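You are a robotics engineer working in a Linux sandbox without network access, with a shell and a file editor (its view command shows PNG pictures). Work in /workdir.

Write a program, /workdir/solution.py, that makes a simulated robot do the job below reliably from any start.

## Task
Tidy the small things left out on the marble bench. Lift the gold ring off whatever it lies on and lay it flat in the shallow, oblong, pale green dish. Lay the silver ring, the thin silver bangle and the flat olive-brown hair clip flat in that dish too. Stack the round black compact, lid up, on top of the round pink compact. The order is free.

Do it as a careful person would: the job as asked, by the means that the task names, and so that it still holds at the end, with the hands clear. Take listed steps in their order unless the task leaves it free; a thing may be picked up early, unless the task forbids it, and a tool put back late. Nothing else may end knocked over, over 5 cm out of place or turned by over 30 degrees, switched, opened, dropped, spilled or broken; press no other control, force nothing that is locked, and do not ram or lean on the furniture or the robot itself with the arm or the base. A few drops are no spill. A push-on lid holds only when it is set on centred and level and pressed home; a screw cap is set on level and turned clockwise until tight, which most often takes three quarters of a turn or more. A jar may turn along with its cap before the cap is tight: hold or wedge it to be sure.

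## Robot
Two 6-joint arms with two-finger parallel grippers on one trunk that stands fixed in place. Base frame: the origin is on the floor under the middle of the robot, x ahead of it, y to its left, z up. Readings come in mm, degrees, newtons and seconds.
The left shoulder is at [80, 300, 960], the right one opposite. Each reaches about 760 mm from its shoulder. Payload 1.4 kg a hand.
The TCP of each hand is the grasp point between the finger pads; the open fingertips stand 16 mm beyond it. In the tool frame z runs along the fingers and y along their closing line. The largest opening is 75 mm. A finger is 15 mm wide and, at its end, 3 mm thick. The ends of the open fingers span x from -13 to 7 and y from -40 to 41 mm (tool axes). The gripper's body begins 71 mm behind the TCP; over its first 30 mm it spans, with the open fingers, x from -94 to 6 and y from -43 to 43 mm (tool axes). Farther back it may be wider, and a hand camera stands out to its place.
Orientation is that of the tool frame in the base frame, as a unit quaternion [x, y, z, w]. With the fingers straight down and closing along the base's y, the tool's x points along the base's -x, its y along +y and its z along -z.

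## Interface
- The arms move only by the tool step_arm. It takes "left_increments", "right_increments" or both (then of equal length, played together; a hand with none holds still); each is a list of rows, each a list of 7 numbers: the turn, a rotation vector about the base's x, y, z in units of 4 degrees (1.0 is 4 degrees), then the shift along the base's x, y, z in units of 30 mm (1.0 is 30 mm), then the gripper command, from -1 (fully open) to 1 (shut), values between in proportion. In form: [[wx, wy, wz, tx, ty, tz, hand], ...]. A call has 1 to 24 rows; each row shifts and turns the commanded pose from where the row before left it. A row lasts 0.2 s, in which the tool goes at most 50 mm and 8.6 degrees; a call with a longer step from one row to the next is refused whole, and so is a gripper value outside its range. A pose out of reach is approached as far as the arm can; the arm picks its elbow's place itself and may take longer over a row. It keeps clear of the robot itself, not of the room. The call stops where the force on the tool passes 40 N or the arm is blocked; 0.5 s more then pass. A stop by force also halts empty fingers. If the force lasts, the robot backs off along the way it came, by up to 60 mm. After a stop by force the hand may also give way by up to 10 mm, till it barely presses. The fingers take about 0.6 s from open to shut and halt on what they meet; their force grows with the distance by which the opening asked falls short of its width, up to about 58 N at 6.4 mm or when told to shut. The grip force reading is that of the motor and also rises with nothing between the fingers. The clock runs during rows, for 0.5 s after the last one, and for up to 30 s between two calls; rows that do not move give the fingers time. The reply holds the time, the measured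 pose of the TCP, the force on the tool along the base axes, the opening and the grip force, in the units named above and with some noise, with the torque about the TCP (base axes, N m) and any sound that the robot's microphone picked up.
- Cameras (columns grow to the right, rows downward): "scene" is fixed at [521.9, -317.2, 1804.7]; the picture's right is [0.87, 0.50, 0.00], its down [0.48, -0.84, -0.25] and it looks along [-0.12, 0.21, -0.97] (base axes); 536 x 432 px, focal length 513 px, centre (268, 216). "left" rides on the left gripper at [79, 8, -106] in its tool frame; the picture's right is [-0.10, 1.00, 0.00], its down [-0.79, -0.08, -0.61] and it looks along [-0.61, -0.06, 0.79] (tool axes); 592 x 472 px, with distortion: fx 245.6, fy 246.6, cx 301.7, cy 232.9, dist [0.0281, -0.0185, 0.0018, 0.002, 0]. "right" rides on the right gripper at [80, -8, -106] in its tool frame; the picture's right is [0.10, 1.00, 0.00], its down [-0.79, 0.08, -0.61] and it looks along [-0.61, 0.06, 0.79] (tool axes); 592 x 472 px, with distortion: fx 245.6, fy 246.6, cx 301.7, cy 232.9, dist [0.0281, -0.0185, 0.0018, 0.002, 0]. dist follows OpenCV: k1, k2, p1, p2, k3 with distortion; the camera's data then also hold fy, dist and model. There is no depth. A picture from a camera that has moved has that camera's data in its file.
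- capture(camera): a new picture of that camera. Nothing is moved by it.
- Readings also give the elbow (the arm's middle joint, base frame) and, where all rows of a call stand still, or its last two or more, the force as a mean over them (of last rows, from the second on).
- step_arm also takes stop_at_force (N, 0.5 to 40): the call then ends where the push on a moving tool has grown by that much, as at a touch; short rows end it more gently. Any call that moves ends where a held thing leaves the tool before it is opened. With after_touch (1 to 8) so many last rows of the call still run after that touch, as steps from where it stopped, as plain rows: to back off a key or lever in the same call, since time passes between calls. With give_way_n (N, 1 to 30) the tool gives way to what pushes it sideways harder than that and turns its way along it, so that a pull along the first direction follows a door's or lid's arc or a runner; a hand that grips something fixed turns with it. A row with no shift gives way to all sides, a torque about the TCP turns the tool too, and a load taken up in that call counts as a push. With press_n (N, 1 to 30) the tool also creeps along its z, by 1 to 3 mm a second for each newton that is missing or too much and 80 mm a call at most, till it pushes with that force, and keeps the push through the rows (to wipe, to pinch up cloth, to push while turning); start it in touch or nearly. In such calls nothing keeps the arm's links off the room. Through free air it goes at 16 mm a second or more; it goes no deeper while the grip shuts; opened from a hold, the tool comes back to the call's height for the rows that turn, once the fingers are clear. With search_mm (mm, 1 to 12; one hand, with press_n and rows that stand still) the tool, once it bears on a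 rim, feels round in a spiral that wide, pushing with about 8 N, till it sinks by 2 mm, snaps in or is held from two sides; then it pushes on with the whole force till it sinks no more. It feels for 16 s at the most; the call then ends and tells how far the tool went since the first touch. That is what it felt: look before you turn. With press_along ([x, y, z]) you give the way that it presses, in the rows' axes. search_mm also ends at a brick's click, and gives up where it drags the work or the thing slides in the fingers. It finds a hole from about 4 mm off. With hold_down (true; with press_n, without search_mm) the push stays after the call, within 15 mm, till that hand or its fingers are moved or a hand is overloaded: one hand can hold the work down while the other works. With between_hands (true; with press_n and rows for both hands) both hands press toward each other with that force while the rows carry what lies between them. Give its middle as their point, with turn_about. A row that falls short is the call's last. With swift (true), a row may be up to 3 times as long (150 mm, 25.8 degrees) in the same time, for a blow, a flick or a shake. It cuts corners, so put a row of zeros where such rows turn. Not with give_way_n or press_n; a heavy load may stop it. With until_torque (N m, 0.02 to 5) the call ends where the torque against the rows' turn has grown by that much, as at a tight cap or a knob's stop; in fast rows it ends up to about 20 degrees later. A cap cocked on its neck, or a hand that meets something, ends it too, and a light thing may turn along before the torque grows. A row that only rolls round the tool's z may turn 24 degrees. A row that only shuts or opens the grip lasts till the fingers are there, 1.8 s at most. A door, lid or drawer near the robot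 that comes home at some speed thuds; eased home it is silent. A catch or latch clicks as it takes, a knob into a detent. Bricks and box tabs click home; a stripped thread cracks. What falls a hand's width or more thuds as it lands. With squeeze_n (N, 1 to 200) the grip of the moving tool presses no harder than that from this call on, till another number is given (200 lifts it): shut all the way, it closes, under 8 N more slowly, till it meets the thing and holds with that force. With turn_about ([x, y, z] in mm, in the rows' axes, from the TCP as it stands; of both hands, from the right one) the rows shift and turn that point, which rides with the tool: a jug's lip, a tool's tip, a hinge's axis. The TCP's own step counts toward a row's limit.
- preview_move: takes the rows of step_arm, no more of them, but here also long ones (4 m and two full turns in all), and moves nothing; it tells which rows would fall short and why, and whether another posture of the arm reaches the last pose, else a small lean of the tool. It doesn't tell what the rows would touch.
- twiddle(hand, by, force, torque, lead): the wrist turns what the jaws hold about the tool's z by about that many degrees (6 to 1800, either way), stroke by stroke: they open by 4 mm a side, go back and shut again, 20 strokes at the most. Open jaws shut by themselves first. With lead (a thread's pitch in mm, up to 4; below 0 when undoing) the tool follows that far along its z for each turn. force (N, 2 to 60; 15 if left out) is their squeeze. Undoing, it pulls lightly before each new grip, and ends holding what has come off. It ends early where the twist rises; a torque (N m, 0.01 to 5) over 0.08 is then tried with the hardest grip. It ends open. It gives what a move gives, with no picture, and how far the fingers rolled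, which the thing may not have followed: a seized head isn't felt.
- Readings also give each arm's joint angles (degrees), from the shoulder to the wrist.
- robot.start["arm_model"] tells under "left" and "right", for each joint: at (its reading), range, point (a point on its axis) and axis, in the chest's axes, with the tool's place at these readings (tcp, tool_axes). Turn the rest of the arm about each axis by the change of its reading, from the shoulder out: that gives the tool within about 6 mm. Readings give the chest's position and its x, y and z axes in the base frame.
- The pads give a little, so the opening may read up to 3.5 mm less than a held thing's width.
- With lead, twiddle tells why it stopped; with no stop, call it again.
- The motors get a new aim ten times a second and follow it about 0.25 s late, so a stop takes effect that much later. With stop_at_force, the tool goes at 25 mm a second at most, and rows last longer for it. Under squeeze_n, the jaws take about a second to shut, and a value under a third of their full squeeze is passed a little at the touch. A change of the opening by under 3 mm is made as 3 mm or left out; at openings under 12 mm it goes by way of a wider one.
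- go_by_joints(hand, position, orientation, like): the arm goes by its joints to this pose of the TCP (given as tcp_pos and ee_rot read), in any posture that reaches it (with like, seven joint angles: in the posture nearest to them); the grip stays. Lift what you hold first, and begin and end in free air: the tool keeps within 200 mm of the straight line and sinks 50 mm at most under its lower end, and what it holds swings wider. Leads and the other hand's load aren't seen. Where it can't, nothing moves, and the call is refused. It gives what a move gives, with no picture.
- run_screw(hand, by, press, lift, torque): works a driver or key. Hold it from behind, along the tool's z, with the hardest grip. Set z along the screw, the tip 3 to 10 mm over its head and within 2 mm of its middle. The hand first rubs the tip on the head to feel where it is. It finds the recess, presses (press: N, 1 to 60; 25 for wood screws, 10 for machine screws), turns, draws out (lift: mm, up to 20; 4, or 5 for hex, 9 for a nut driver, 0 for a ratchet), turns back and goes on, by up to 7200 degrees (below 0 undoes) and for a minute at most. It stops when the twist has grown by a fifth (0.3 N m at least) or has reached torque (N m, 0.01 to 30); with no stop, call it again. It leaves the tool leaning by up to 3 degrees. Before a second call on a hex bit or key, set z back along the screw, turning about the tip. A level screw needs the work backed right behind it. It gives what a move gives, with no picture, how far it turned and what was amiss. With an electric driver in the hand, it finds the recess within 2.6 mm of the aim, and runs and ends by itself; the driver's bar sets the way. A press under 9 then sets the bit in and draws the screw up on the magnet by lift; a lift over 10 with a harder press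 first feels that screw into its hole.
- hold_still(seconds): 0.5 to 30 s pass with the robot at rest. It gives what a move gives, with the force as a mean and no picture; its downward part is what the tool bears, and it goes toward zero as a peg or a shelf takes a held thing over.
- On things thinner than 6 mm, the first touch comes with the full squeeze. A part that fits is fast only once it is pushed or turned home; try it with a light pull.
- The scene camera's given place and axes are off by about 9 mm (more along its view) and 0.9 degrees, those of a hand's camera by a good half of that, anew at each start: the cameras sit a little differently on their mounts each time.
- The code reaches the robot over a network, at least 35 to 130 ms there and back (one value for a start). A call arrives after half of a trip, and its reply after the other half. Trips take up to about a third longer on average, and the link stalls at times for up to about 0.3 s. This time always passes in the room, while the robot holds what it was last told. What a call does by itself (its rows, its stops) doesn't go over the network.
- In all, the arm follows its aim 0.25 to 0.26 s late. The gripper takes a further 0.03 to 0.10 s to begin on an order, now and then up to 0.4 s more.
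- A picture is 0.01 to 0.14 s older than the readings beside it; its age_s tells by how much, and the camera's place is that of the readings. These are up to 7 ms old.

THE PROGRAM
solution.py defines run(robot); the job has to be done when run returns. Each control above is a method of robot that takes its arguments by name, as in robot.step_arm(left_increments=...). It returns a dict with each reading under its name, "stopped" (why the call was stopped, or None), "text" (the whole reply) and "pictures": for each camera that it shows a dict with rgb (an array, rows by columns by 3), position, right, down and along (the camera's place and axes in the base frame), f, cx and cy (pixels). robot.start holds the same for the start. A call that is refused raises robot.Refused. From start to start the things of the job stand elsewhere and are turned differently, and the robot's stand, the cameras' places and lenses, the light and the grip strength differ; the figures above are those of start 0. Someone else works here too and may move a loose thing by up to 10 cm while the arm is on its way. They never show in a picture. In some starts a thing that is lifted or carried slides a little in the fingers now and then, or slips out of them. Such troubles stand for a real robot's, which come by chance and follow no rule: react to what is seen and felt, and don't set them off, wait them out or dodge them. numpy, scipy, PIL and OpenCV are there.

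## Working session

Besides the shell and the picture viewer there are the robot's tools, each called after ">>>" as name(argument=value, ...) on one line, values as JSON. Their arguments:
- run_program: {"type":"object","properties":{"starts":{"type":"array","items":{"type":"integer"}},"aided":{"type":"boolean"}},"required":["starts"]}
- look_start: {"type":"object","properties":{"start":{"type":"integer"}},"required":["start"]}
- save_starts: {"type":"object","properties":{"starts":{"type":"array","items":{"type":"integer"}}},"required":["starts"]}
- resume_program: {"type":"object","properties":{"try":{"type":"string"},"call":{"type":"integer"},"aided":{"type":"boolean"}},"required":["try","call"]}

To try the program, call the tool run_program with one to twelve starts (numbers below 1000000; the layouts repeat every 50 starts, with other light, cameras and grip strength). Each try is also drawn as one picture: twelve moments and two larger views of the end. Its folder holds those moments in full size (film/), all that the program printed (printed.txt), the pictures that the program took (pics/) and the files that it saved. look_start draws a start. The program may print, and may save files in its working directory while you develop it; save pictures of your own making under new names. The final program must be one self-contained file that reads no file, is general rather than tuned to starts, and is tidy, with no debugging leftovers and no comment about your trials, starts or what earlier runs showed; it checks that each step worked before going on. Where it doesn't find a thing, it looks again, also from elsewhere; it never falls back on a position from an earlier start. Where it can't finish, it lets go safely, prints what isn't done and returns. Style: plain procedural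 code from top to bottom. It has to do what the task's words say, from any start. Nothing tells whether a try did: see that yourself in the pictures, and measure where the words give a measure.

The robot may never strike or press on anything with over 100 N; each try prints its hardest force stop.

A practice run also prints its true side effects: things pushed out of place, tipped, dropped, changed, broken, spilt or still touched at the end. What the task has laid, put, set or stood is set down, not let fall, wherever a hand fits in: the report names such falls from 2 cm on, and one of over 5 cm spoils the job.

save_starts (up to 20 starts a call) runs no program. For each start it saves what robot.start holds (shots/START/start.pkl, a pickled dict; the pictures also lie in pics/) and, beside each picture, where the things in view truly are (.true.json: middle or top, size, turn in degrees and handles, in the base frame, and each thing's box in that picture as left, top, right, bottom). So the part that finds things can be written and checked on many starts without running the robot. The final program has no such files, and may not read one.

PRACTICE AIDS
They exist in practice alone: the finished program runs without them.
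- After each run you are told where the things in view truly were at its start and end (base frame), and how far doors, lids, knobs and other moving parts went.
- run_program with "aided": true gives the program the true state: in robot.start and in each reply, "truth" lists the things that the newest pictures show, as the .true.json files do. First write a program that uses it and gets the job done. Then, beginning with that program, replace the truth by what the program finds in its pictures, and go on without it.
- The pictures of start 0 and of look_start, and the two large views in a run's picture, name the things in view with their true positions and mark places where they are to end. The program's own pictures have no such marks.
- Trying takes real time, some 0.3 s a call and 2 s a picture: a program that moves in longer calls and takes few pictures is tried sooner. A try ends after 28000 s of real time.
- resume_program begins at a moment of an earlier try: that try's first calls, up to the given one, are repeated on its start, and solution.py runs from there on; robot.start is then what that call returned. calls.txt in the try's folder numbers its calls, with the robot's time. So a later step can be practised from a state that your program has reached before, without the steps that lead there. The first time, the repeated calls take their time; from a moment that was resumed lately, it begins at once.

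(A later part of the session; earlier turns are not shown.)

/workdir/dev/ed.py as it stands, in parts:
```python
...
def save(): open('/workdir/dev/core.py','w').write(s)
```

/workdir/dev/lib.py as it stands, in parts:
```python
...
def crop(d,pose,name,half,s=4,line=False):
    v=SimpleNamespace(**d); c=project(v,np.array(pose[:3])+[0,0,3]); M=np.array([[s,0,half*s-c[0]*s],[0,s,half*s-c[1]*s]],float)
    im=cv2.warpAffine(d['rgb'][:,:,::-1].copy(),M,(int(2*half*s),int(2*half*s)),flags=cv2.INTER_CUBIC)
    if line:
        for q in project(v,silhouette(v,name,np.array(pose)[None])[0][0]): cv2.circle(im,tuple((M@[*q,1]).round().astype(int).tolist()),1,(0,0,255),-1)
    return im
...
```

>>> run_program(starts=[32,33,34,35,36,37,38,39,40])

```text
start 32: the program ran to its end; ended at 269 s after 165 calls; force stops 0; side effects: none; picture: runs/034_start32/film.png
truly, at the start (base frame, mm): gold ring middle [450.0, -70.0, 871.0], turned -90.0 degrees; jewellery dish top [565.0, -130.0, 854.0], turned -90.0 degrees; silver ring middle [466.0, -259.0, 853.0], turned 142.0 degrees; bangle middle [511.0, -344.0, 854.0], turned -21.0 degrees; hair clip middle [417.0, 73.0, 854.0], turned 164.0 degrees; powder compact middle [520.0, 154.0, 855.0], turned -39.0 degrees; powder compact middle [450.0, -70.0, 855.0], turned -90.0 degrees; compact lid middle [450.0, -70.0, 865.0], turned to -0.0 degrees (shut 0.0, open 115.0); hair clip jaw middle [414.0, 74.0, 857.0], turned to -0.0 degrees (shut 0.0, open 28.0); compact lid middle [520.0, 154.0, 865.0], turned to -0.0 degrees (shut 0.0, open 115.0); Sunday lid middle [497.0, 496.0, 876.0], turned to -0.0 degrees (shut 0.0, open 120.0); Saturday lid middle [497.0, 531.0, 876.0], turned to -0.0 degrees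 (shut 0.0, open 120.0); jewellery dish middle [565.0, -130.0, 858.0], turned -90.0 degrees; Friday lid middle [497.0, 565.0, 876.0], turned to -0.0 degrees (shut 0.0, open 120.0); Thursday lid middle [497.0, 600.0, 876.0], turned to -0.0 degrees (shut 0.0, open 120.0); weekly pill organiser middle [500.0, 600.0, 862.0], turned -90.0 degrees
truly, at the end (base frame, mm): gold ring middle [586.0, -111.0, 857.0], turned -71.0 degrees; jewellery dish top [565.0, -130.0, 854.0], turned -90.0 degrees; silver ring middle [570.0, -156.0, 857.0], turned 157.0 degrees; bangle middle [564.0, -160.0, 858.0], turned 31.0 degrees; hair clip middle [570.0, -85.0, 858.0], turned -174.0 degrees; powder compact middle [449.0, -71.0, 873.0], turned -69.0 degrees; powder compact middle [452.0, -70.0, 855.0], turned -90.0 degrees
truly, parts that move: compact lid turns from 0 (shut) to 115 (open) degrees: -0 at the start, -0 to -0 on the way, -0 at the end; hair clip jaw turns from 0 (shut) to 28 (open) degrees: -0 at the start, -0 to -0 on the way, -0 at the end; compact lid turns from 0 (shut) to 115 (open) degrees: -0 at the start, -0 to -0 on the way, -0 at the end; Sunday lid turns from 0 (shut) to 120 (open) degrees: -0 at the start, -0 to -0 on the way, -0 at the end; Saturday lid turns from 0 (shut) to 120 (open) degrees: -0 at the start, -0 to -0 on the way, -0 at the end; Friday lid turns from 0 (shut) to 120 (open) degrees: -0 at the start, -0 to -0 on the way, -0 at the end; Thursday lid turns from 0 (shut) to 120 (open) degrees: -0 at the start, -0 to -0 on the way, -0 at the end; compact lid turns from 0 (shut) to 115 (open) degrees: -0 at the start, -0 to -0 on the way, -0 at the end
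All five things are in their places.

start 33: the program ran to its end; ended at 285 s after 175 calls; force stops 0; side effects: none; picture: runs/034_start33/film.png
truly, at the start (base frame, mm): gold ring middle [450.0, 80.0, 871.0], turned -90.0 degrees; jewellery dish top [565.0, 20.0, 854.0], turned -90.0 degrees; silver ring middle [442.0, -171.0, 853.0], turned -138.0 degrees; bangle middle [578.0, -192.0, 854.0], turned 77.0 degrees; hair clip middle [424.0, 318.0, 854.0], turned 84.0 degrees; powder compact middle [539.0, 330.0, 855.0], turned -26.0 degrees; powder compact middle [450.0, 80.0, 855.0], turned -90.0 degrees; compact lid middle [450.0, 80.0, 865.0], turned to -0.0 degrees (shut 0.0, open 115.0); hair clip jaw middle [424.0, 321.0, 857.0], turned to -0.0 degrees (shut 0.0, open 28.0); sponge middle [720.0, -210.0, 866.0]; compact lid middle [539.0, 330.0, 865.0], turned to -0.0 degrees (shut 0.0, open 115.0); jewellery dish middle [565.0, 20.0, 858.0], turned -90.0 degrees; dental drawer middle [567.0, -565.0, 697.0], slid to 0.0 (shut 0.0, open 336.0); face cloth middle [757.0, -392.0, 853.0], its own corners [[658.0, -288.0, 853.0], [652.0, -486.0, 853.0], [851.0, -492.0, 853.0], [857.0, -295.0, 853.0]], 100% lying open
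truly, at the end (base frame, mm): gold ring middle [540.0, 40.0, 857.0], turned -72.0 degrees; jewellery dish top [565.0, 20.0, 854.0], turned -90.0 degrees; silver ring middle [561.0, -6.0, 857.0], turned -126.0 degrees; bangle middle [563.0, -9.0, 858.0], turned 121.0 degrees; hair clip middle [569.0, 66.0, 858.0], turned -7.0 degrees; powder compact middle [450.0, 79.0, 873.0], turned -59.0 degrees; powder compact middle [452.0, 80.0, 855.0], turned -90.0 degrees
truly, parts that move: compact lid turns from 0 (shut) to 115 (open) degrees: -0 at the start, -0 to -0 on the way, -0 at the end; hair clip jaw turns from 0 (shut) to 28 (open) degrees: -0 at the start, -0 to -0 on the way, -0 at the end; compact lid turns from 0 (shut) to 115 (open) degrees: -0 at the start, -0 to -0 on the way, -0 at the end; dental drawer slides from 0 (shut) to 336 (open) mm: 0 at the start, 0 to 0 on the way, 0 at the end; Sunday lid turns from 0 (shut) to 120 (open) degrees: -0 at the start, -0 to -0 on the way, -0 at the end; compact lid turns from 0 (shut) to 115 (open) degrees: -0 at the start, -0 to -0 on the way, -0 at the end; hand wash bottle pump slides from 0 (shut) to 12 (open) mm: -0 at the start, -0 to -0 on the way, -0 at the end; electric toothbrush button slides from 0 (shut) to 2 (open) mm: -0 at the start, -0 to -0 on the way, -0 at the end
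All five things are in their places.

start 34: the program ran to its end; ended at 268 s after 170 calls; force stops 0; side effects: none; picture: runs/034_start34/film.png
truly, at the start (base frame, mm): gold ring middle [450.0, 80.0, 871.0], turned -90.0 degrees; jewellery dish top [565.0, 20.0, 854.0], turned -90.0 degrees; silver ring middle [392.0, -116.0, 853.0], turned -64.0 degrees; bangle middle [549.0, -185.0, 854.0], turned 156.0 degrees; hair clip middle [431.0, 242.0, 854.0], turned 159.0 degrees; powder compact middle [512.0, 285.0, 855.0], turned 95.0 degrees; powder compact middle [450.0, 80.0, 855.0], turned -90.0 degrees; hair clip jaw middle [429.0, 243.0, 857.0], turned to -0.0 degrees (shut 0.0, open 28.0); compact lid middle [450.0, 80.0, 865.0], turned to -0.0 degrees (shut 0.0, open 115.0); compact lid middle [512.0, 285.0, 865.0], turned to -0.0 degrees (shut 0.0, open 115.0); sponge middle [720.0, -210.0, 866.0]; jewellery dish middle [565.0, 20.0, 858.0], turned -90.0 degrees; dental drawer middle [567.0, -565.0, 697.0], slid to 0.0 (shut 0.0, open 336.0); face cloth middle [757.0, -392.0, 853.0], its own corners [[658.0, -288.0, 853.0], [652.0, -486.0, 853.0], [851.0, -492.0, 853.0], [857.0, -295.0, 853.0]], 100% lying open; mixing cup middle [700.0, 220.0, 885.0], turned -90.0 degrees
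truly, at the end (base frame, mm): gold ring middle [538.0, 38.0, 857.0], turned -71.0 degrees; jewellery dish top [565.0, 18.0, 854.0], turned -90.0 degrees; silver ring middle [569.0, -6.0, 857.0], turned -41.0 degrees; bangle middle [567.0, -6.0, 858.0], turned -167.0 degrees; hair clip middle [565.0, 65.0, 858.0], turned 174.0 degrees; powder compact middle [452.0, 79.0, 873.0], turned 67.0 degrees; powder compact middle [452.0, 81.0, 855.0], turned -90.0 degrees
truly, parts that move: hair clip jaw turns from 0 (shut) to 28 (open) degrees: -0 at the start, -0 to -0 on the way, -0 at the end; compact lid turns from 0 (shut) to 115 (open) degrees: -0 at the start, -0 to -0 on the way, -0 at the end; compact lid turns from 0 (shut) to 115 (open) degrees: -0 at the start, -0 to -0 on the way, -0 at the end; dental drawer slides from 0 (shut) to 336 (open) mm: 0 at the start, 0 to 0 on the way, 0 at the end; compact lid turns from 0 (shut) to 115 (open) degrees: -0 at the start, -0 to -0 on the way, -0 at the end; Sunday lid turns from 0 (shut) to 120 (open) degrees: -0 at the start, -0 to -0 on the way, -0 at the end; Saturday lid turns from 0 (shut) to 120 (open) degrees: -0 at the start, -0 to -0 on the way, -0 at the end; electric toothbrush button slides from 0 (shut) to 2 (open) mm: -0 at the start, -0 to -0 on the way, -0 at the end
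All five things are in their places.

start 35: the program ran to its end; ended at 278 s after 171 calls; force stops 0; side effects: none; picture: runs/034_start35/film.png
truly, at the start (base frame, mm): gold ring middle [450.0, 30.0, 871.0], turned -90.0 degrees; jewellery dish top [565.0, -30.0, 854.0], turned -90.0 degrees; silver ring middle [485.0, -208.0, 853.0], turned -78.0 degrees; bangle middle [407.0, -263.0, 854.0], turned -12.0 degrees; hair clip middle [553.0, 227.0, 854.0], turned 160.0 degrees; powder compact middle [566.0, 144.0, 855.0], turned 158.0 degrees; powder compact middle [450.0, 30.0, 855.0], turned -90.0 degrees; compact lid middle [450.0, 30.0, 865.0], turned to -0.0 degrees (shut 0.0, open 115.0); compact lid middle [566.0, 144.0, 865.0], turned to -0.0 degrees (shut 0.0, open 115.0); hair clip jaw middle [551.0, 228.0, 857.0], turned to -0.0 degrees (shut 0.0, open 28.0); jewellery dish middle [565.0, -30.0, 858.0], turned -90.0 degrees
truly, at the end (base frame, mm): gold ring middle [585.0, -18.0, 857.0], turned -85.0 degrees; jewellery dish top [565.0, -30.0, 854.0], turned -90.0 degrees; silver ring middle [557.0, -61.0, 857.0], turned -77.0 degrees; bangle middle [562.0, -59.0, 858.0], turned 16.0 degrees; hair clip middle [559.0, 17.0, 858.0], turned -177.0 degrees; powder compact middle [450.0, 29.0, 873.0], turned 142.0 degrees; powder compact middle [451.0, 29.0, 855.0], turned -90.0 degrees
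truly, parts that move: compact lid turns from 0 (shut) to 115 (open) degrees: -0 at the start, -0 to -0 on the way, -0 at the end; compact lid turns from 0 (shut) to 115 (open) degrees: -0 at the start, -0 to -0 on the way, -0 at the end; hair clip jaw turns from 0 (shut) to 28 (open) degrees: -0 at the start, -0 to -0 on the way, -0 at the end; hand wash bottle pump slides from 0 (shut) to 12 (open) mm: -0 at the start, -0 to -0 on the way, -0 at the end; compact lid turns from 0 (shut) to 115 (open) degrees: -0 at the start, -0 to -0 on the way, -0 at the end; electric toothbrush button slides from 0 (shut) to 2 (open) mm: -0 at the start, -0 to -0 on the way, -0 at the end; Sunday lid turns from 0 (shut) to 120 (open) degrees: -0 at the start, -0 to -0 on the way, -0 at the end; Saturday lid turns from 0 (shut) to 120 (open) degrees: -0 at the start, -0 to -0 on the way, -0 at the end
All five things are in their places.

start 36: the program ran to its end; ended at 290 s after 178 calls; force stops 0; side effects: none; picture: runs/034_start36/film.png
truly, at the start (base frame, mm): gold ring middle [450.0, 80.0, 871.0], turned -90.0 degrees; jewellery dish top [565.0, 20.0, 854.0], turned -90.0 degrees; silver ring middle [441.0, -143.0, 853.0], turned -32.0 degrees; bangle middle [568.0, -282.0, 854.0], turned -108.0 degrees; hair clip middle [412.0, 256.0, 854.0], turned 110.0 degrees; powder compact middle [566.0, 199.0, 855.0], turned -153.0 degrees; powder compact middle [450.0, 80.0, 855.0], turned -90.0 degrees; compact lid middle [450.0, 80.0, 865.0], turned to -0.0 degrees (shut 0.0, open 115.0); hair clip jaw middle [411.0, 258.0, 857.0], turned to -0.0 degrees (shut 0.0, open 28.0); sponge middle [720.0, -210.0, 866.0]; dental drawer middle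 [567.0, -565.0, 697.0], slid to 0.0 (shut 0.0, open 336.0); jewellery dish middle [565.0, 20.0, 858.0], turned -90.0 degrees; compact lid middle [566.0, 199.0, 865.0], turned to -0.0 degrees (shut 0.0, open 115.0); face cloth middle [757.0, -392.0, 853.0], its own corners [[658.0, -288.0, 853.0], [652.0, -486.0, 853.0], [851.0, -492.0, 853.0], [857.0, -295.0, 853.0]], 100% lying open; rechargeable battery middle [822.0, -162.0, 875.0], turned 50.0 degrees
truly, at the end (base frame, mm): gold ring middle [542.0, 38.0, 857.0], turned -72.0 degrees; jewellery dish top [565.0, 20.0, 854.0], turned -90.0 degrees; silver ring middle [568.0, -6.0, 857.0], turned -32.0 degrees; bangle middle [569.0, -8.0, 858.0], turned -60.0 degrees; hair clip middle [566.0, 67.0, 858.0], turned 173.0 degrees; powder compact middle [451.0, 78.0, 873.0], turned -171.0 degrees; powder compact middle [452.0, 81.0, 855.0], turned -90.0 degrees
truly, parts that move: compact lid turns from 0 (shut) to 115 (open) degrees: -0 at the start, -0 to -0 on the way, -0 at the end; hair clip jaw turns from 0 (shut) to 28 (open) degrees: -0 at the start, -0 to -0 on the way, -0 at the end; dental drawer slides from 0 (shut) to 336 (open) mm: 0 at the start, 0 to 0 on the way, 0 at the end; compact lid turns from 0 (shut) to 115 (open) degrees: -0 at the start, -0 to -0 on the way, -0 at the end; Sunday lid turns from 0 (shut) to 120 (open) degrees: -0 at the start, -0 to -0 on the way, -0 at the end; compact lid turns from 0 (shut) to 115 (open) degrees: -0 at the start, -0 to -0 on the way, -0 at the end; hand wash bottle pump slides from 0 (shut) to 12 (open) mm: -0 at the start, -0 to -0 on the way, -0 at the end; electric toothbrush button slides from 0 (shut) to 2 (open) mm: -0 at the start, -0 to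 -0 on the way, -0 at the end
All five things are in their places.

start 37: the program ran to its end; ended at 301 s after 183 calls; force stops 0; side effects: none; picture: runs/034_start37/film.png
truly, at the start (base frame, mm): gold ring middle [450.0, 30.0, 871.0], turned -90.0 degrees; jewellery dish top [565.0, -30.0, 854.0], turned -90.0 degrees; silver ring middle [480.0, -132.0, 853.0], turned 24.0 degrees; bangle middle [456.0, -315.0, 854.0], turned 6.0 degrees; hair clip middle [585.0, 139.0, 854.0], turned -107.0 degrees; powder compact middle [495.0, 229.0, 855.0], turned -95.0 degrees; powder compact middle [450.0, 30.0, 855.0], turned -90.0 degrees; compact lid middle [495.0, 229.0, 865.0], turned to -0.0 degrees (shut 0.0, open 115.0); compact lid middle [450.0, 30.0, 865.0], turned to -0.0 degrees (shut 0.0, open 115.0); jewellery dish middle [565.0, -30.0, 858.0], turned -90.0 degrees; hair clip jaw middle [584.0, 136.0, 857.0], turned to -0.0 degrees (shut 0.0, open 28.0); Sunday lid middle [497.0, 596.0, 876.0], turned to -0.0 degrees (shut 0.0, open 120.0); travel bottle cap middle [710.0, 280.0, 968.0], turned -80.0 degrees; Saturday lid middle [497.0, 631.0, 876.0], turned to -0.0 degrees (shut 0.0, open 120.0); travel bottle middle [710.0, 280.0, 911.0], turned -80.0 degrees; Friday lid middle [497.0, 665.0, 876.0], turned to -0.0 degrees (shut 0.0, open 120.0)
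truly, at the end (base frame, mm): gold ring middle [593.0, -19.0, 857.0], turned -94.0 degrees; jewellery dish top [567.0, -30.0, 854.0], turned -90.0 degrees; silver ring middle [563.0, -63.0, 857.0], turned 25.0 degrees; bangle middle [560.0, -61.0, 858.0], turned 48.0 degrees; hair clip middle [566.0, 5.0, 858.0], turned -151.0 degrees; powder compact middle [451.0, 29.0, 873.0], turned -120.0 degrees; powder compact middle [452.0, 31.0, 855.0], turned -91.0 degrees
truly, parts that move: compact lid turns from 0 (shut) to 115 (open) degrees: -0 at the start, -0 to -0 on the way, -0 at the end; compact lid turns from 0 (shut) to 115 (open) degrees: -0 at the start, -0 to -0 on the way, -0 at the end; hair clip jaw turns from 0 (shut) to 28 (open) degrees: -0 at the start, -0 to -0 on the way, -0 at the end; Sunday lid turns from 0 (shut) to 120 (open) degrees: -0 at the start, -0 to -0 on the way, -0 at the end; Saturday lid turns from 0 (shut) to 120 (open) degrees: -0 at the start, -0 to -0 on the way, -0 at the end; Friday lid turns from 0 (shut) to 120 (open) degrees: -0 at the start, -0 to -0 on the way, -0 at the end; Thursday lid turns from 0 (shut) to 120 (open) degrees: -0 at the start, -0 to -0 on the way, -0 at the end; Wednesday lid turns from 0 (shut) to 120 (open) degrees: -0 at the start, -0 to -0 on the way, -0 at the end
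All five things are in their places.

start 38: the program ran to its end; ended at 284 s after 174 calls; force stops 0; side effects: none; picture: runs/034_start38/film.png
truly, at the start (base frame, mm): gold ring middle [400.0, 80.0, 871.0], turned -90.0 degrees; jewellery dish top [515.0, 20.0, 854.0], turned -90.0 degrees; silver ring middle [426.0, -5.0, 853.0], turned -36.0 degrees; bangle middle [488.0, -259.0, 854.0], turned 29.0 degrees; hair clip middle [373.0, 265.0, 854.0], turned 9.0 degrees; powder compact middle [488.0, 217.0, 855.0], turned -101.0 degrees; powder compact middle [400.0, 80.0, 855.0], turned -90.0 degrees; compact lid middle [400.0, 80.0, 865.0], turned to -0.0 degrees (shut 0.0, open 115.0); hair clip jaw middle [376.0, 265.0, 857.0], turned to -0.0 degrees (shut 0.0, open 28.0); compact lid middle [488.0, 217.0, 865.0], turned to -0.0 degrees (shut 0.0, open 115.0); sponge middle [670.0, -210.0, 866.0]; jewellery dish middle [515.0, 20.0, 858.0], turned -90.0 degrees; face cloth middle [707.0, -392.0, 853.0], its own corners [[608.0, -288.0, 853.0], [602.0, -486.0, 853.0], [801.0, -492.0, 853.0], [807.0, -295.0, 853.0]], 100% lying open; dental drawer middle [517.0, -565.0, 697.0], slid to 0.0 (shut 0.0, open 336.0); mixing cup middle [650.0, 220.0, 885.0], turned -90.0 degrees
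truly, at the end (base frame, mm): gold ring middle [534.0, 39.0, 857.0], turned -75.0 degrees; jewellery dish top [515.0, 20.0, 854.0], turned -90.0 degrees; silver ring middle [514.0, -8.0, 857.0], turned -30.0 degrees; bangle middle [512.0, -7.0, 858.0], turned 76.0 degrees; hair clip middle [512.0, 65.0, 858.0], turned 1.0 degrees; powder compact middle [400.0, 81.0, 873.0], turned -123.0 degrees; powder compact middle [401.0, 82.0, 855.0], turned -90.0 degrees
truly, parts that move: compact lid turns from 0 (shut) to 115 (open) degrees: -0 at the start, -0 to -0 on the way, -0 at the end; hair clip jaw turns from 0 (shut) to 28 (open) degrees: -0 at the start, -0 to -0 on the way, -0 at the end; compact lid turns from 0 (shut) to 115 (open) degrees: -0 at the start, -0 to -0 on the way, -0 at the end; dental drawer slides from 0 (shut) to 336 (open) mm: 0 at the start, 0 to 0 on the way, 0 at the end; compact lid turns from 0 (shut) to 115 (open) degrees: -0 at the start, -0 to -0 on the way, -0 at the end; electric toothbrush button slides from 0 (shut) to 2 (open) mm: -0 at the start, -0 to -0 on the way, -0 at the end; Sunday lid turns from 0 (shut) to 120 (open) degrees: -0 at the start, -0 to -0 on the way, -0 at the end; Saturday lid turns from 0 (shut) to 120 (open) degrees: -0 at the start, -0 to -0 on the way, -0 at the end
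All five things are in their places.

start 39: the program ran to its end; ended at 279 s after 177 calls; force stops 0; side effects: none; picture: runs/034_start39/film.png
truly, at the start (base frame, mm): gold ring middle [450.0, 30.0, 871.0], turned -90.0 degrees; jewellery dish top [565.0, -30.0, 854.0], turned -90.0 degrees; silver ring middle [547.0, -131.0, 853.0], turned -95.0 degrees; bangle middle [479.0, -305.0, 854.0], turned 25.0 degrees; hair clip middle [449.0, 250.0, 854.0], turned -4.0 degrees; powder compact middle [593.0, 158.0, 855.0], turned -25.0 degrees; powder compact middle [450.0, 30.0, 855.0], turned -90.0 degrees; hair clip jaw middle [452.0, 250.0, 857.0], turned to -0.0 degrees (shut 0.0, open 28.0); compact lid middle [450.0, 30.0, 865.0], turned to -0.0 degrees (shut 0.0, open 115.0); compact lid middle [593.0, 158.0, 865.0], turned to -0.0 degrees (shut 0.0, open 115.0); jewellery dish middle [565.0, -30.0, 858.0], turned -90.0 degrees; mixing cup middle [700.0, 170.0, 885.0], turned -90.0 degrees; travel bottle cap middle [710.0, 280.0, 968.0], turned -80.0 degrees; travel bottle middle [710.0, 280.0, 911.0], turned -80.0 degrees
truly, at the end (base frame, mm): gold ring middle [591.0, -14.0, 857.0], turned -76.0 degrees; jewellery dish top [566.0, -30.0, 854.0], turned -90.0 degrees; silver ring middle [568.0, -58.0, 857.0], turned -119.0 degrees; bangle middle [562.0, -56.0, 858.0], turned 73.0 degrees; hair clip middle [557.0, 14.0, 858.0], turned 0.0 degrees; powder compact middle [451.0, 30.0, 873.0], turned -45.0 degrees; powder compact middle [451.0, 32.0, 855.0], turned -90.0 degrees
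truly, parts that move: hair clip jaw turns from 0 (shut) to 28 (open) degrees: -0 at the start, -0 to -0 on the way, -0 at the end; compact lid turns from 0 (shut) to 115 (open) degrees: -0 at the start, -0 to -0 on the way, -0 at the end; compact lid turns from 0 (shut) to 115 (open) degrees: -0 at the start, -0 to -0 on the way, -0 at the end; compact lid turns from 0 (shut) to 115 (open) degrees: -0 at the start, -0 to -0 on the way, -0 at the end; Sunday lid turns from 0 (shut) to 120 (open) degrees: -0 at the start, -0 to -0 on the way, -0 at the end; Saturday lid turns from 0 (shut) to 120 (open) degrees: -0 at the start, -0 to -0 on the way, -0 at the end; Friday lid turns from 0 (shut) to 120 (open) degrees: -0 at the start, -0 to -0 on the way, -0 at the end; electric toothbrush button slides from 0 (shut) to 2 (open) mm: -0 at the start, -0 to -0 on the way, -0 at the end
All five things are in their places.

start 40: the program ran to its end; ended at 269 s after 171 calls; force stops 0; side effects: none; picture: runs/034_start40/film.png
truly, at the start (base frame, mm): gold ring middle [450.0, 30.0, 871.0], turned -90.0 degrees; jewellery dish top [565.0, -30.0, 854.0], turned -90.0 degrees; silver ring middle [591.0, -142.0, 853.0], turned 13.0 degrees; bangle middle [536.0, -282.0, 854.0], turned -173.0 degrees; hair clip middle [439.0, 180.0, 854.0], turned -18.0 degrees; powder compact middle [585.0, 149.0, 855.0], turned 104.0 degrees; powder compact middle [450.0, 30.0, 855.0], turned -90.0 degrees; hair clip jaw middle [442.0, 179.0, 857.0], turned to -0.0 degrees (shut 0.0, open 28.0); compact lid middle [450.0, 30.0, 865.0], turned to -0.0 degrees (shut 0.0, open 115.0); jewellery dish middle [565.0, -30.0, 858.0], turned -90.0 degrees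; compact lid middle [585.0, 149.0, 865.0], turned to -0.0 degrees (shut 0.0, open 115.0); Sunday lid middle [497.0, 596.0, 876.0], turned to -0.0 degrees (shut 0.0, open 120.0); travel bottle cap middle [710.0, 280.0, 968.0], turned -80.0 degrees; Saturday lid middle [497.0, 631.0, 876.0], turned to -0.0 degrees (shut 0.0, open 120.0); travel bottle middle [710.0, 280.0, 911.0], turned -80.0 degrees; Friday lid middle [497.0, 665.0, 876.0], turned to -0.0 degrees (shut 0.0, open 120.0)
truly, at the end (base frame, mm): gold ring middle [589.0, -9.0, 857.0], turned -85.0 degrees; jewellery dish top [565.0, -29.0, 854.0], turned -90.0 degrees; silver ring middle [567.0, -55.0, 857.0], turned 24.0 degrees; bangle middle [561.0, -54.0, 858.0], turned -131.0 degrees; hair clip middle [558.0, 19.0, 858.0], turned -1.0 degrees; powder compact middle [454.0, 28.0, 873.0], turned 88.0 degrees; powder compact middle [454.0, 30.0, 855.0], turned -90.0 degrees
truly, parts that move: hair clip jaw turns from 0 (shut) to 28 (open) degrees: -0 at the start, -0 to -0 on the way, -0 at the end; compact lid turns from 0 (shut) to 115 (open) degrees: -0 at the start, -0 to -0 on the way, -0 at the end; compact lid turns from 0 (shut) to 115 (open) degrees: -0 at the start, -0 to -0 on the way, -0 at the end; Sunday lid turns from 0 (shut) to 120 (open) degrees: -0 at the start, -0 to -0 on the way, -0 at the end; Saturday lid turns from 0 (shut) to 120 (open) degrees: -0 at the start, -0 to -0 on the way, -0 at the end; Friday lid turns from 0 (shut) to 120 (open) degrees: -0 at the start, -0 to -0 on the way, -0 at the end; compact lid turns from 0 (shut) to 115 (open) degrees: -0 at the start, -0 to -0 on the way, -0 at the end; Thursday lid turns from 0 (shut) to 120 (open) degrees: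 -0 at the start, -0 to -0 on the way, -0 at the end
All five things are in their places.
```

>>> run_program(starts=[41,42,43,44,45,46,47,48,49])

```text
start 41: the program ran to its end; ended at 334 s after 201 calls; force stops 0; side effects: none; picture: runs/035_start41/film.png
truly, at the start (base frame, mm): gold ring middle [450.0, 30.0, 871.0], turned -90.0 degrees; jewellery dish top [565.0, -30.0, 854.0], turned -90.0 degrees; silver ring middle [483.0, -149.0, 853.0], turned -75.0 degrees; bangle middle [571.0, -288.0, 854.0], turned -174.0 degrees; hair clip middle [481.0, 215.0, 854.0], turned -70.0 degrees; powder compact middle [558.0, 107.0, 855.0], turned -9.0 degrees; powder compact middle [450.0, 30.0, 855.0], turned -90.0 degrees; compact lid middle [450.0, 30.0, 865.0], turned to -0.0 degrees (shut 0.0, open 115.0); hair clip jaw middle [482.0, 212.0, 857.0], turned to -0.0 degrees (shut 0.0, open 28.0); compact lid middle [558.0, 107.0, 865.0], turned to -0.0 degrees (shut 0.0, open 115.0); jewellery dish middle [565.0, -30.0, 858.0], turned -90.0 degrees
truly, at the end (base frame, mm): gold ring middle [547.0, -11.0, 857.0], turned 59.0 degrees; jewellery dish top [565.0, -30.0, 854.0], turned -90.0 degrees; silver ring middle [565.0, -59.0, 857.0], turned -70.0 degrees; bangle middle [565.0, -56.0, 858.0], turned -131.0 degrees; hair clip middle [559.0, 15.0, 858.0], turned -1.0 degrees; powder compact middle [450.0, 26.0, 873.0], turned -23.0 degrees; powder compact middle [451.0, 27.0, 855.0], turned -91.0 degrees; Sunday lid middle [497.0, 596.0, 876.0], turned to -0.0 degrees (shut 0.0, open 120.0); Saturday lid middle [497.0, 631.0, 876.0], turned to -0.0 degrees (shut 0.0, open 120.0); Friday lid middle [497.0, 665.0,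 876.0], turned to -0.0 degrees (shut 0.0, open 120.0); weekly pill organiser middle [500.0, 700.0, 862.0], turned -90.0 degrees
truly, parts that move: compact lid turns from 0 (shut) to 115 (open) degrees: -0 at the start, -0 to -0 on the way, -0 at the end; hair clip jaw turns from 0 (shut) to 28 (open) degrees: -0 at the start, -0 to -0 on the way, -0 at the end; compact lid turns from 0 (shut) to 115 (open) degrees: -0 at the start, -0 to -0 on the way, -0 at the end; Sunday lid turns from 0 (shut) to 120 (open) degrees: -0 at the start, -0 to -0 on the way, -0 at the end; Saturday lid turns from 0 (shut) to 120 (open) degrees: -0 at the start, -0 to -0 on the way, -0 at the end; Friday lid turns from 0 (shut) to 120 (open) degrees: -0 at the start, -0 to -0 on the way, -0 at the end; hand wash bottle pump slides from 0 (shut) to 12 (open) mm: -0 at the start, -0 to -0 on the way, -0 at the end; compact lid turns from 0 (shut) to 115 (open) degrees: -0 at the start, -0 to -0 on the way, -0 at the end
All five things are in their places.

start 42: the program ran to its end; ended at 271 s after 172 calls; force stops 0; side effects: none; picture: runs/035_start42/film.png
truly, at the start (base frame, mm): gold ring middle [400.0, 30.0, 871.0], turned -90.0 degrees; jewellery dish top [515.0, -30.0, 854.0], turned -90.0 degrees; silver ring middle [399.0, -234.0, 853.0], turned -78.0 degrees; bangle middle [377.0, -150.0, 854.0], turned -179.0 degrees; hair clip middle [373.0, 203.0, 854.0], turned -84.0 degrees; powder compact middle [448.0, 182.0, 855.0], turned -140.0 degrees; powder compact middle [400.0, 30.0, 855.0], turned -90.0 degrees; hair clip jaw middle [373.0, 200.0, 857.0], turned to -0.0 degrees (shut 0.0, open 28.0); compact lid middle [400.0,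 30.0, 865.0], turned to -0.0 degrees (shut 0.0, open 115.0); compact lid middle [448.0, 182.0, 865.0], turned to -0.0 degrees (shut 0.0, open 115.0); jewellery dish middle [515.0, -30.0, 858.0], turned -90.0 degrees; travel bottle cap middle [660.0, 280.0, 968.0], turned -80.0 degrees
truly, at the end (base frame, mm): gold ring middle [536.0, -5.0, 857.0], turned -73.0 degrees; jewellery dish top [515.0, -30.0, 854.0], turned -90.0 degrees; silver ring middle [526.0, -55.0, 857.0], turned -64.0 degrees; bangle middle [517.0, -56.0, 858.0], turned -159.0 degrees; hair clip middle [507.0, 20.0, 858.0], turned -1.0 degrees; powder compact middle [402.0, 31.0, 873.0], turned -162.0 degrees; powder compact middle [402.0, 32.0, 855.0], turned -90.0 degrees
truly, parts that move: hair clip jaw turns from 0 (shut) to 28 (open) degrees: -0 at the start, -0 to -0 on the way, -0 at the end; compact lid turns from 0 (shut) to 115 (open) degrees: -0 at the start, -0 to -0 on the way, -0 at the end; compact lid turns from 0 (shut) to 115 (open) degrees: -0 at the start, -0 to -0 on the way, -0 at the end; Sunday lid turns from 0 (shut) to 120 (open) degrees: -0 at the start, -0 to -0 on the way, -0 at the end; compact lid turns from 0 (shut) to 115 (open) degrees: -0 at the start, -0 to -0 on the way, -0 at the end; hand wash bottle pump slides from 0 (shut) to 12 (open) mm: -0 at the start, -0 to -0 on the way, -0 at the end; electric toothbrush button slides from 0 (shut) to 2 (open) mm: -0 at the start, -0 to -0 on the way, -0 at the end; Saturday lid turns from 0 (shut) to 120 (open) degrees: -0 at the start, -0 to -0 on the way, -0 at the end
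All five things are in their places.

start 43: the program ran to its end; ended at 380 s after 243 calls; force stops 0; side effects: none; picture: runs/035_start43/film.png
truly, at the start (base frame, mm): gold ring middle [550.0, 30.0, 871.0], turned -90.0 degrees; jewellery dish top [665.0, -30.0, 854.0], turned -90.0 degrees; silver ring middle [540.0, -40.0, 853.0], turned -164.0 degrees; bangle middle [589.0, -243.0, 854.0], turned -13.0 degrees; hair clip middle [630.0, 252.0, 854.0], turned -44.0 degrees; powder compact middle [532.0, 165.0, 855.0], turned -159.0 degrees; powder compact middle [550.0, 30.0, 855.0], turned -90.0 degrees; compact lid middle [532.0, 165.0, 865.0], turned to -0.0 degrees (shut 0.0, open 115.0); compact lid middle [550.0, 30.0, 865.0], turned to -0.0 degrees (shut 0.0, open 115.0); jewellery dish middle [665.0, -30.0, 858.0], turned -90.0 degrees; hair clip jaw middle [632.0, 250.0, 857.0], turned to -0.0 degrees (shut 0.0, open 28.0); sponge middle [820.0, -260.0, 866.0]
truly, at the end (base frame, mm): gold ring middle [634.0, -10.0, 857.0], turned -65.0 degrees; jewellery dish top [665.0, -30.0, 854.0], turned -90.0 degrees; silver ring middle [662.0, -54.0, 857.0], turned -169.0 degrees; bangle middle [666.0, -53.0, 858.0], turned 4.0 degrees; hair clip middle [660.0, 7.0, 858.0], turned -19.0 degrees; powder compact middle [554.0, 23.0, 873.0], turned -172.0 degrees; powder compact middle [554.0, 26.0, 855.0], turned -90.0 degrees
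truly, parts that move: compact lid turns from 0 (shut) to 115 (open) degrees: -0 at the start, -0 to -0 on the way, -0 at the end; compact lid turns from 0 (shut) to 115 (open) degrees: -0 at the start, -0 to -0 on the way, -0 at the end; hair clip jaw turns from 0 (shut) to 28 (open) degrees: -0 at the start, -0 to -0 on the way, -0 at the end; compact lid turns from 0 (shut) to 115 (open) degrees: -0 at the start, -0 to -0 on the way, -0 at the end; Sunday lid turns from 0 (shut) to 120 (open) degrees: -0 at the start, -0 to -0 on the way, -0 at the end; Saturday lid turns from 0 (shut) to 120 (open) degrees: -0 at the start, -0 to -0 on the way, -0 at the end; hand wash bottle pump slides from 0 (shut) to 12 (open) mm: -0 at the start, -0 to -0 on the way, -0 at the end; electric toothbrush button slides from 0 (shut) to 2 (open) mm: -0 at the start, -0 to -0 on the way, -0 at the end
All five things are in their places.

start 44: the program ran to its end; ended at 281 s after 170 calls; force stops 0; side effects: none; picture: runs/035_start44/film.png
truly, at the start (base frame, mm): gold ring middle [400.0, -20.0, 871.0], turned -90.0 degrees; jewellery dish top [515.0, -80.0, 854.0], turned -90.0 degrees; silver ring middle [451.0, -202.0, 853.0], turned 76.0 degrees; bangle middle [457.0, -351.0, 854.0], turned 6.0 degrees; hair clip middle [421.0, 151.0, 854.0], turned -47.0 degrees; powder compact middle [555.0, 116.0, 855.0], turned 28.0 degrees; powder compact middle [400.0, -20.0, 855.0], turned -90.0 degrees; hair clip jaw middle [423.0, 149.0, 857.0], turned to -0.0 degrees (shut 0.0, open 28.0); compact lid middle [400.0, -20.0, 865.0], turned to -0.0 degrees (shut 0.0, open 115.0); jewellery dish middle [515.0, -80.0, 858.0], turned -90.0 degrees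; Sunday lid middle [447.0, 546.0, 876.0], turned to -0.0 degrees (shut 0.0, open 120.0); Saturday lid middle [447.0, 581.0, 876.0], turned to -0.0 degrees (shut 0.0, open 120.0); compact lid middle [555.0, 116.0, 865.0], turned to -0.0 degrees (shut 0.0, open 115.0); travel bottle cap middle [660.0, 230.0, 968.0], turned -80.0 degrees; Friday lid middle [447.0, 615.0, 876.0], turned to -0.0 degrees (shut 0.0, open 120.0); travel bottle middle [660.0, 230.0, 911.0], turned -80.0 degrees
truly, at the end (base frame, mm): gold ring middle [497.0, -56.0, 857.0], turned -55.0 degrees; jewellery dish top [515.0, -80.0, 854.0], turned -90.0 degrees; silver ring middle [511.0, -110.0, 857.0], turned 90.0 degrees; bangle middle [514.0, -108.0, 858.0], turned 64.0 degrees; hair clip middle [509.0, -33.0, 858.0], turned -9.0 degrees; powder compact middle [400.0, -24.0, 873.0], turned -9.0 degrees; powder compact middle [401.0, -21.0, 855.0], turned -90.0 degrees
truly, parts that move: hair clip jaw turns from 0 (shut) to 28 (open) degrees: -0 at the start, -0 to -0 on the way, -0 at the end; compact lid turns from 0 (shut) to 115 (open) degrees: -0 at the start, -0 to -0 on the way, -0 at the end; Sunday lid turns from 0 (shut) to 120 (open) degrees: -0 at the start, -0 to -0 on the way, -0 at the end; Saturday lid turns from 0 (shut) to 120 (open) degrees: -0 at the start, -0 to -0 on the way, -0 at the end; compact lid turns from 0 (shut) to 115 (open) degrees: -0 at the start, -0 to -0 on the way, -0 at the end; Friday lid turns from 0 (shut) to 120 (open) degrees: -0 at the start, -0 to -0 on the way, -0 at the end; compact lid turns from 0 (shut) to 115 (open) degrees: -0 at the start, -0 to -0 on the way, -0 at the end; Thursday lid turns from 0 (shut) to 120 (open) degrees: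 -0 at the start, -0 to -0 on the way, -0 at the end
All five things are in their places.

start 45: the program ran to its end; ended at 269 s after 167 calls; force stops 0; side effects: none; picture: runs/035_start45/film.png
truly, at the start (base frame, mm): gold ring middle [450.0, 80.0, 871.0], turned -90.0 degrees; jewellery dish top [565.0, 20.0, 854.0], turned -90.0 degrees; silver ring middle [412.0, -56.0, 853.0], turned -67.0 degrees; bangle middle [546.0, -173.0, 854.0], turned -158.0 degrees; hair clip middle [451.0, 258.0, 854.0], turned -136.0 degrees; powder compact middle [608.0, 209.0, 855.0], turned -3.0 degrees; powder compact middle [450.0, 80.0, 855.0], turned -90.0 degrees; compact lid middle [450.0, 80.0, 865.0], turned to -0.0 degrees (shut 0.0, open 115.0); hair clip jaw middle [449.0, 256.0, 857.0], turned to -0.0 degrees (shut 0.0, open 28.0); sponge middle [720.0, -210.0, 866.0]; jewellery dish middle [565.0, 20.0, 858.0], turned -90.0 degrees; dental drawer middle [567.0, -565.0, 697.0], slid to 0.0 (shut 0.0, open 336.0); face cloth middle [757.0, -392.0, 853.0], its own corners [[658.0, -288.0, 853.0], [652.0, -486.0, 853.0], [851.0, -492.0, 853.0], [857.0, -295.0, 853.0]], 100% lying open; compact lid middle [608.0, 209.0, 865.0], turned to -0.0 degrees (shut 0.0, open 115.0)
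truly, at the end (base frame, mm): gold ring middle [542.0, 40.0, 857.0], turned -84.0 degrees; jewellery dish top [565.0, 20.0, 854.0], turned -90.0 degrees; silver ring middle [564.0, -10.0, 857.0], turned -74.0 degrees; bangle middle [564.0, -9.0, 858.0], turned -122.0 degrees; hair clip middle [571.0, 67.0, 858.0], turned 174.0 degrees; powder compact middle [451.0, 80.0, 873.0], turned -25.0 degrees; powder compact middle [451.0, 81.0, 855.0], turned -90.0 degrees
truly, parts that move: compact lid turns from 0 (shut) to 115 (open) degrees: -0 at the start, -0 to -0 on the way, -0 at the end; hair clip jaw turns from 0 (shut) to 28 (open) degrees: -0 at the start, -0 to -0 on the way, -0 at the end; dental drawer slides from 0 (shut) to 336 (open) mm: 0 at the start, 0 to 0 on the way, 0 at the end; compact lid turns from 0 (shut) to 115 (open) degrees: -0 at the start, -0 to -0 on the way, -0 at the end; compact lid turns from 0 (shut) to 115 (open) degrees: -0 at the start, -0 to -0 on the way, -0 at the end; hand wash bottle pump slides from 0 (shut) to 12 (open) mm: -0 at the start, -0 to -0 on the way, -0 at the end; electric toothbrush button slides from 0 (shut) to 2 (open) mm: -0 at the start, -0 to -0 on the way, -0 at the end; Sunday lid turns from 0 (shut) to 120 (open) degrees: -0 at the start, -0 to -0 on the way, -0 at the end
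All five things are in their places.

start 46: the program ran to its end; ended at 274 s after 172 calls; force stops 0; side effects: none; picture: runs/035_start46/film.png
truly, at the start (base frame, mm): gold ring middle [450.0, 30.0, 871.0], turned -90.0 degrees; jewellery dish top [565.0, -30.0, 854.0], turned -90.0 degrees; silver ring middle [534.0, -134.0, 853.0], turned -65.0 degrees; bangle middle [471.0, -223.0, 854.0], turned 23.0 degrees; hair clip middle [531.0, 118.0, 854.0], turned -37.0 degrees; powder compact middle [458.0, 220.0, 855.0], turned -3.0 degrees; powder compact middle [450.0, 30.0, 855.0], turned -90.0 degrees; compact lid middle [450.0, 30.0, 865.0], turned to -0.0 degrees (shut 0.0, open 115.0); compact lid middle [458.0, 220.0, 865.0], turned to -0.0 degrees (shut 0.0, open 115.0); hair clip jaw middle [533.0, 116.0, 857.0], turned to -0.0 degrees (shut 0.0, open 28.0); jewellery dish middle [565.0, -30.0, 858.0], turned -90.0 degrees
truly, at the end (base frame, mm): gold ring middle [588.0, -15.0, 857.0], turned -88.0 degrees; jewellery dish top [565.0, -30.0, 854.0], turned -90.0 degrees; silver ring middle [564.0, -55.0, 857.0], turned -46.0 degrees; bangle middle [560.0, -57.0, 858.0], turned 57.0 degrees; hair clip middle [560.0, 18.0, 858.0], turned -1.0 degrees; powder compact middle [449.0, 29.0, 873.0], turned -26.0 degrees; powder compact middle [451.0, 29.0, 855.0], turned -90.0 degrees
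truly, parts that move: compact lid turns from 0 (shut) to 115 (open) degrees: -0 at the start, -0 to -0 on the way, -0 at the end; compact lid turns from 0 (shut) to 115 (open) degrees: -0 at the start, -0 to -0 on the way, -0 at the end; hair clip jaw turns from 0 (shut) to 28 (open) degrees: -0 at the start, -0 to -0 on the way, -0 at the end; Sunday lid turns from 0 (shut) to 120 (open) degrees: -0 at the start, -0 to -0 on the way, -0 at the end; compact lid turns from 0 (shut) to 115 (open) degrees: -0 at the start, -0 to -0 on the way, -0 at the end; hand wash bottle pump slides from 0 (shut) to 12 (open) mm: -0 at the start, -0 to -0 on the way, -0 at the end; Saturday lid turns from 0 (shut) to 120 (open) degrees: -0 at the start, -0 to -0 on the way, -0 at the end; Friday lid turns from 0 (shut) to 120 (open) degrees: -0 at the start, -0 to -0 on the way, -0 at the end
All five things are in their places.

start 47: the program ran to its end; ended at 324 s after 195 calls; force stops 0; side effects: none; picture: runs/035_start47/film.png
truly, at the start (base frame, mm): gold ring middle [450.0, 30.0, 871.0], turned -90.0 degrees; jewellery dish top [565.0, -30.0, 854.0], turned -90.0 degrees; silver ring middle [459.0, -140.0, 853.0], turned -64.0 degrees; bangle middle [426.0, -237.0, 854.0], turned -28.0 degrees; hair clip middle [487.0, 236.0, 854.0], turned -136.0 degrees; powder compact middle [583.0, 143.0, 855.0], turned -1.0 degrees; powder compact middle [450.0, 30.0, 855.0], turned -90.0 degrees; compact lid middle [450.0, 30.0, 865.0], turned to -0.0 degrees (shut 0.0, open 115.0); hair clip jaw middle [485.0, 234.0, 857.0], turned to -0.0 degrees (shut 0.0, open 28.0); jewellery dish middle [565.0, -30.0, 858.0], turned -90.0 degrees; compact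 lid middle [583.0, 143.0, 865.0], turned to -0.0 degrees (shut 0.0, open 115.0)
truly, at the end (base frame, mm): gold ring middle [541.0, -11.0, 857.0], turned -80.0 degrees; jewellery dish top [565.0, -30.0, 854.0], turned -90.0 degrees; silver ring middle [571.0, -55.0, 857.0], turned -61.0 degrees; bangle middle [570.0, -56.0, 858.0], turned 8.0 degrees; hair clip middle [558.0, 17.0, 858.0], turned 170.0 degrees; powder compact middle [449.0, 29.0, 873.0], turned -19.0 degrees; powder compact middle [451.0, 30.0, 855.0], turned -90.0 degrees
truly, parts that move: compact lid turns from 0 (shut) to 115 (open) degrees: -0 at the start, -0 to -0 on the way, -0 at the end; hair clip jaw turns from 0 (shut) to 28 (open) degrees: -0 at the start, -0 to -0 on the way, -0 at the end; compact lid turns from 0 (shut) to 115 (open) degrees: -0 at the start, -0 to -0 on the way, -0 at the end; Sunday lid turns from 0 (shut) to 120 (open) degrees: -0 at the start, -0 to -0 on the way, -0 at the end; Saturday lid turns from 0 (shut) to 120 (open) degrees: -0 at the start, -0 to -0 on the way, -0 at the end; compact lid turns from 0 (shut) to 115 (open) degrees: -0 at the start, -0 to -0 on the way, -0 at the end; Friday lid turns from 0 (shut) to 120 (open) degrees: -0 at the start, -0 to -0 on the way, -0 at the end; Thursday lid turns from 0 (shut) to 120 (open) degrees: -0 at the start, -0 to -0 on the way, -0 at the end
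All five things are in their places.

start 48: the program ran to its end; ended at 271 s after 171 calls; force stops 0; side effects: none; picture: runs/035_start48/film.png
truly, at the start (base frame, mm): gold ring middle [450.0, 30.0, 871.0], turned -90.0 degrees; jewellery dish top [565.0, -30.0, 854.0], turned -90.0 degrees; silver ring middle [543.0, -130.0, 853.0], turned 5.0 degrees; bangle middle [570.0, -263.0, 854.0], turned 43.0 degrees; hair clip middle [491.0, 211.0, 854.0], turned 165.0 degrees; powder compact middle [595.0, 108.0, 855.0], turned -36.0 degrees; powder compact middle [450.0, 30.0, 855.0], turned -90.0 degrees; compact lid middle [450.0, 30.0, 865.0], turned to -0.0 degrees (shut 0.0, open 115.0); hair clip jaw middle [488.0, 212.0, 857.0], turned to -0.0 degrees (shut 0.0, open 28.0); jewellery dish middle [565.0, -30.0, 858.0], turned -90.0 degrees; compact lid middle [595.0, 108.0, 865.0], turned to -0.0 degrees (shut 0.0, open 115.0)
truly, at the end (base frame, mm): gold ring middle [588.0, -11.0, 857.0], turned -85.0 degrees; jewellery dish top [565.0, -30.0, 854.0], turned -90.0 degrees; silver ring middle [559.0, -58.0, 857.0], turned -18.0 degrees; bangle middle [559.0, -58.0, 858.0], turned 84.0 degrees; hair clip middle [557.0, 17.0, 858.0], turned 179.0 degrees; powder compact middle [450.0, 29.0, 873.0], turned -52.0 degrees; powder compact middle [451.0, 30.0, 855.0], turned -90.0 degrees
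truly, parts that move: compact lid turns from 0 (shut) to 115 (open) degrees: -0 at the start, -0 to -0 on the way, -0 at the end; hair clip jaw turns from 0 (shut) to 28 (open) degrees: -0 at the start, -0 to -0 on the way, -0 at the end; compact lid turns from 0 (shut) to 115 (open) degrees: -0 at the start, -0 to -0 on the way, -0 at the end; hand wash bottle pump slides from 0 (shut) to 12 (open) mm: -0 at the start, -0 to -0 on the way, -0 at the end; Sunday lid turns from 0 (shut) to 120 (open) degrees: -0 at the start, -0 to -0 on the way, -0 at the end; Saturday lid turns from 0 (shut) to 120 (open) degrees: -0 at the start, -0 to -0 on the way, -0 at the end; Friday lid turns from 0 (shut) to 120 (open) degrees: -0 at the start, -0 to -0 on the way, -0 at the end; compact lid turns from 0 (shut) to 115 (open) degrees: -0 at the start, -0 to -0 on the way, -0 at the end
All five things are in their places.

start 49: the program ran to its end; ended at 364 s after 224 calls; force stops 0; side effects: none; picture: runs/035_start49/film.png
truly, at the start (base frame, mm): gold ring middle [450.0, 30.0, 871.0], turned -90.0 degrees; jewellery dish top [565.0, -30.0, 854.0], turned -90.0 degrees; silver ring middle [401.0, -111.0, 853.0], turned -135.0 degrees; bangle middle [565.0, -183.0, 854.0], turned -20.0 degrees; hair clip middle [475.0, 113.0, 854.0], turned 107.0 degrees; powder compact middle [534.0, 208.0, 855.0], turned 57.0 degrees; powder compact middle [450.0, 30.0, 855.0], turned -90.0 degrees; compact lid middle [450.0, 30.0, 865.0], turned to -0.0 degrees (shut 0.0, open 115.0); hair clip jaw middle [474.0, 115.0, 857.0], turned to -0.0 degrees (shut 0.0, open 28.0); compact lid middle [534.0, 208.0, 865.0], turned to -0.0 degrees (shut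 0.0, open 115.0); jewellery dish middle [565.0, -30.0, 858.0], turned -90.0 degrees
truly, at the end (base frame, mm): gold ring middle [593.0, -19.0, 857.0], turned -93.0 degrees; jewellery dish top [566.0, -31.0, 854.0], turned -90.0 degrees; silver ring middle [562.0, -59.0, 857.0], turned -139.0 degrees; bangle middle [562.0, -59.0, 858.0], turned 10.0 degrees; hair clip middle [565.0, 14.0, 858.0], turned 180.0 degrees; powder compact middle [452.0, 27.0, 873.0], turned 1.0 degrees; powder compact middle [452.0, 30.0, 855.0], turned -90.0 degrees
truly, parts that move: compact lid turns from 0 (shut) to 115 (open) degrees: -0 at the start, -0 to -0 on the way, -0 at the end; hair clip jaw turns from 0 (shut) to 28 (open) degrees: -0 at the start, -0 to -0 on the way, -0 at the end; compact lid turns from 0 (shut) to 115 (open) degrees: -0 at the start, -0 to -0 on the way, -0 at the end; compact lid turns from 0 (shut) to 115 (open) degrees: -0 at the start, -0 to -0 on the way, -0 at the end; Sunday lid turns from 0 (shut) to 120 (open) degrees: -0 at the start, -0 to -0 on the way, -0 at the end; Saturday lid turns from 0 (shut) to 120 (open) degrees: -0 at the start, -0 to -0 on the way, -0 at the end; Friday lid turns from 0 (shut) to 120 (open) degrees: -0 at the start, -0 to -0 on the way, -0 at the end; Thursday lid turns from 0 (shut) to 120 (open) degrees: -0 at the start, -0 to -0 on the way, -0 at the end
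All five things are in their places.
```

```bash
cd /workdir; cmp solution.py dev/core.py && cmp solution.py runs/035_start49/solution.py && cp solution.py bak/final.py && echo same; ls runs/035_start41/film | tr '\n' ' '; python3 - <<'E'
from PIL import Image, ImageDraw
import glob
runs=sorted(glob.glob('runs/03[45]_start*'),key=lambda r:int(r.split('start')[1]))
im=Image.new('RGB',(6*300,3*250))
for i,r in enumerate(runs):
    f=sorted(glob.glob(r+'/pics/*_left.png')+glob.glob(r+'/pics/*_right.png'))
    p=Image.new('RGB',(300,250))
    for k,g in enumerate(f[-2:]):
        p.paste(Image.open(g).convert('RGB').crop((140,60,460,260)).resize((300,188)).crop((0,20,300,145)),(0,125*k))
    ImageDraw.Draw(p).text((4,4),r.split('start')[1],fill=(255,0,0))
    im.paste(p,((i%6)*300,(i//6)*250))
im.save('/tmp/ends.png')
for r in runs: print(r.split('start')[1],' '.join(g.split('/')[-1][:-4].split('_')[1][0] for g in sorted(glob.glob(r+'/pics/*.png')) if '/000_' not in g))
E
```

```text
same
00_0s.png 01_15s.png 02_45s.png 03_63s.png 04_84s.png 05_106s.png 06_133s.png 07_157s.png 08_197s.png 09_235s.png 10_293s.png 11_334s.png 32 s l l r r r r r r r r r r r r r r r r r r l l l l r r
33 s l l r r r r r r l l l l r r r r l l l l l l l l l l
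34 s l l r r r r r r l l l l l l l l l l l l l l l l l l
35 s l l r r r r r r l l l l l l r r r r r r r r l l l l l l
36 s l l r r r r r r l l l l l l l l l l l l l l l l l l l l l
37 s l l r r r r r r l l l l l l l r r r r r r r r l l l l l l
38 s l l r r r r r r l l l l l l l l r r r r l l l l l l
39 s l l r r r r r r l l l l r r r r r r r r l l l l l l
40 s l l r r r r r r l l l l r r r r r r r r l l l l l l
41 s l l r r r r r r l l l l l l l r r r r l l l l l l l l l l l l l
42 s l l r r r r r r l l l l r r r r r r r r l l l l l l
43 s l l r r r r r r l l l l r r r r r r r r r r r r r r r r r l l l l l l
44 s l l r r r r r r l l l l r r r r r r r r l l l l r r
45 s l l r r r r r r l l l l r r r r l l l l l l l l l l
46 s l l r r r r r r l l l l r r r r r r r r l l l l l l
47 s l l r r r r r r l l l l l l l l r r r r r r r r l l l l l l
48 s l l r r r r r r l l l l r r r r r r r r l l l l l l
49 s l l r r r r r r l l l l r r r r r r r r l l l r r r r l l l l l l
```

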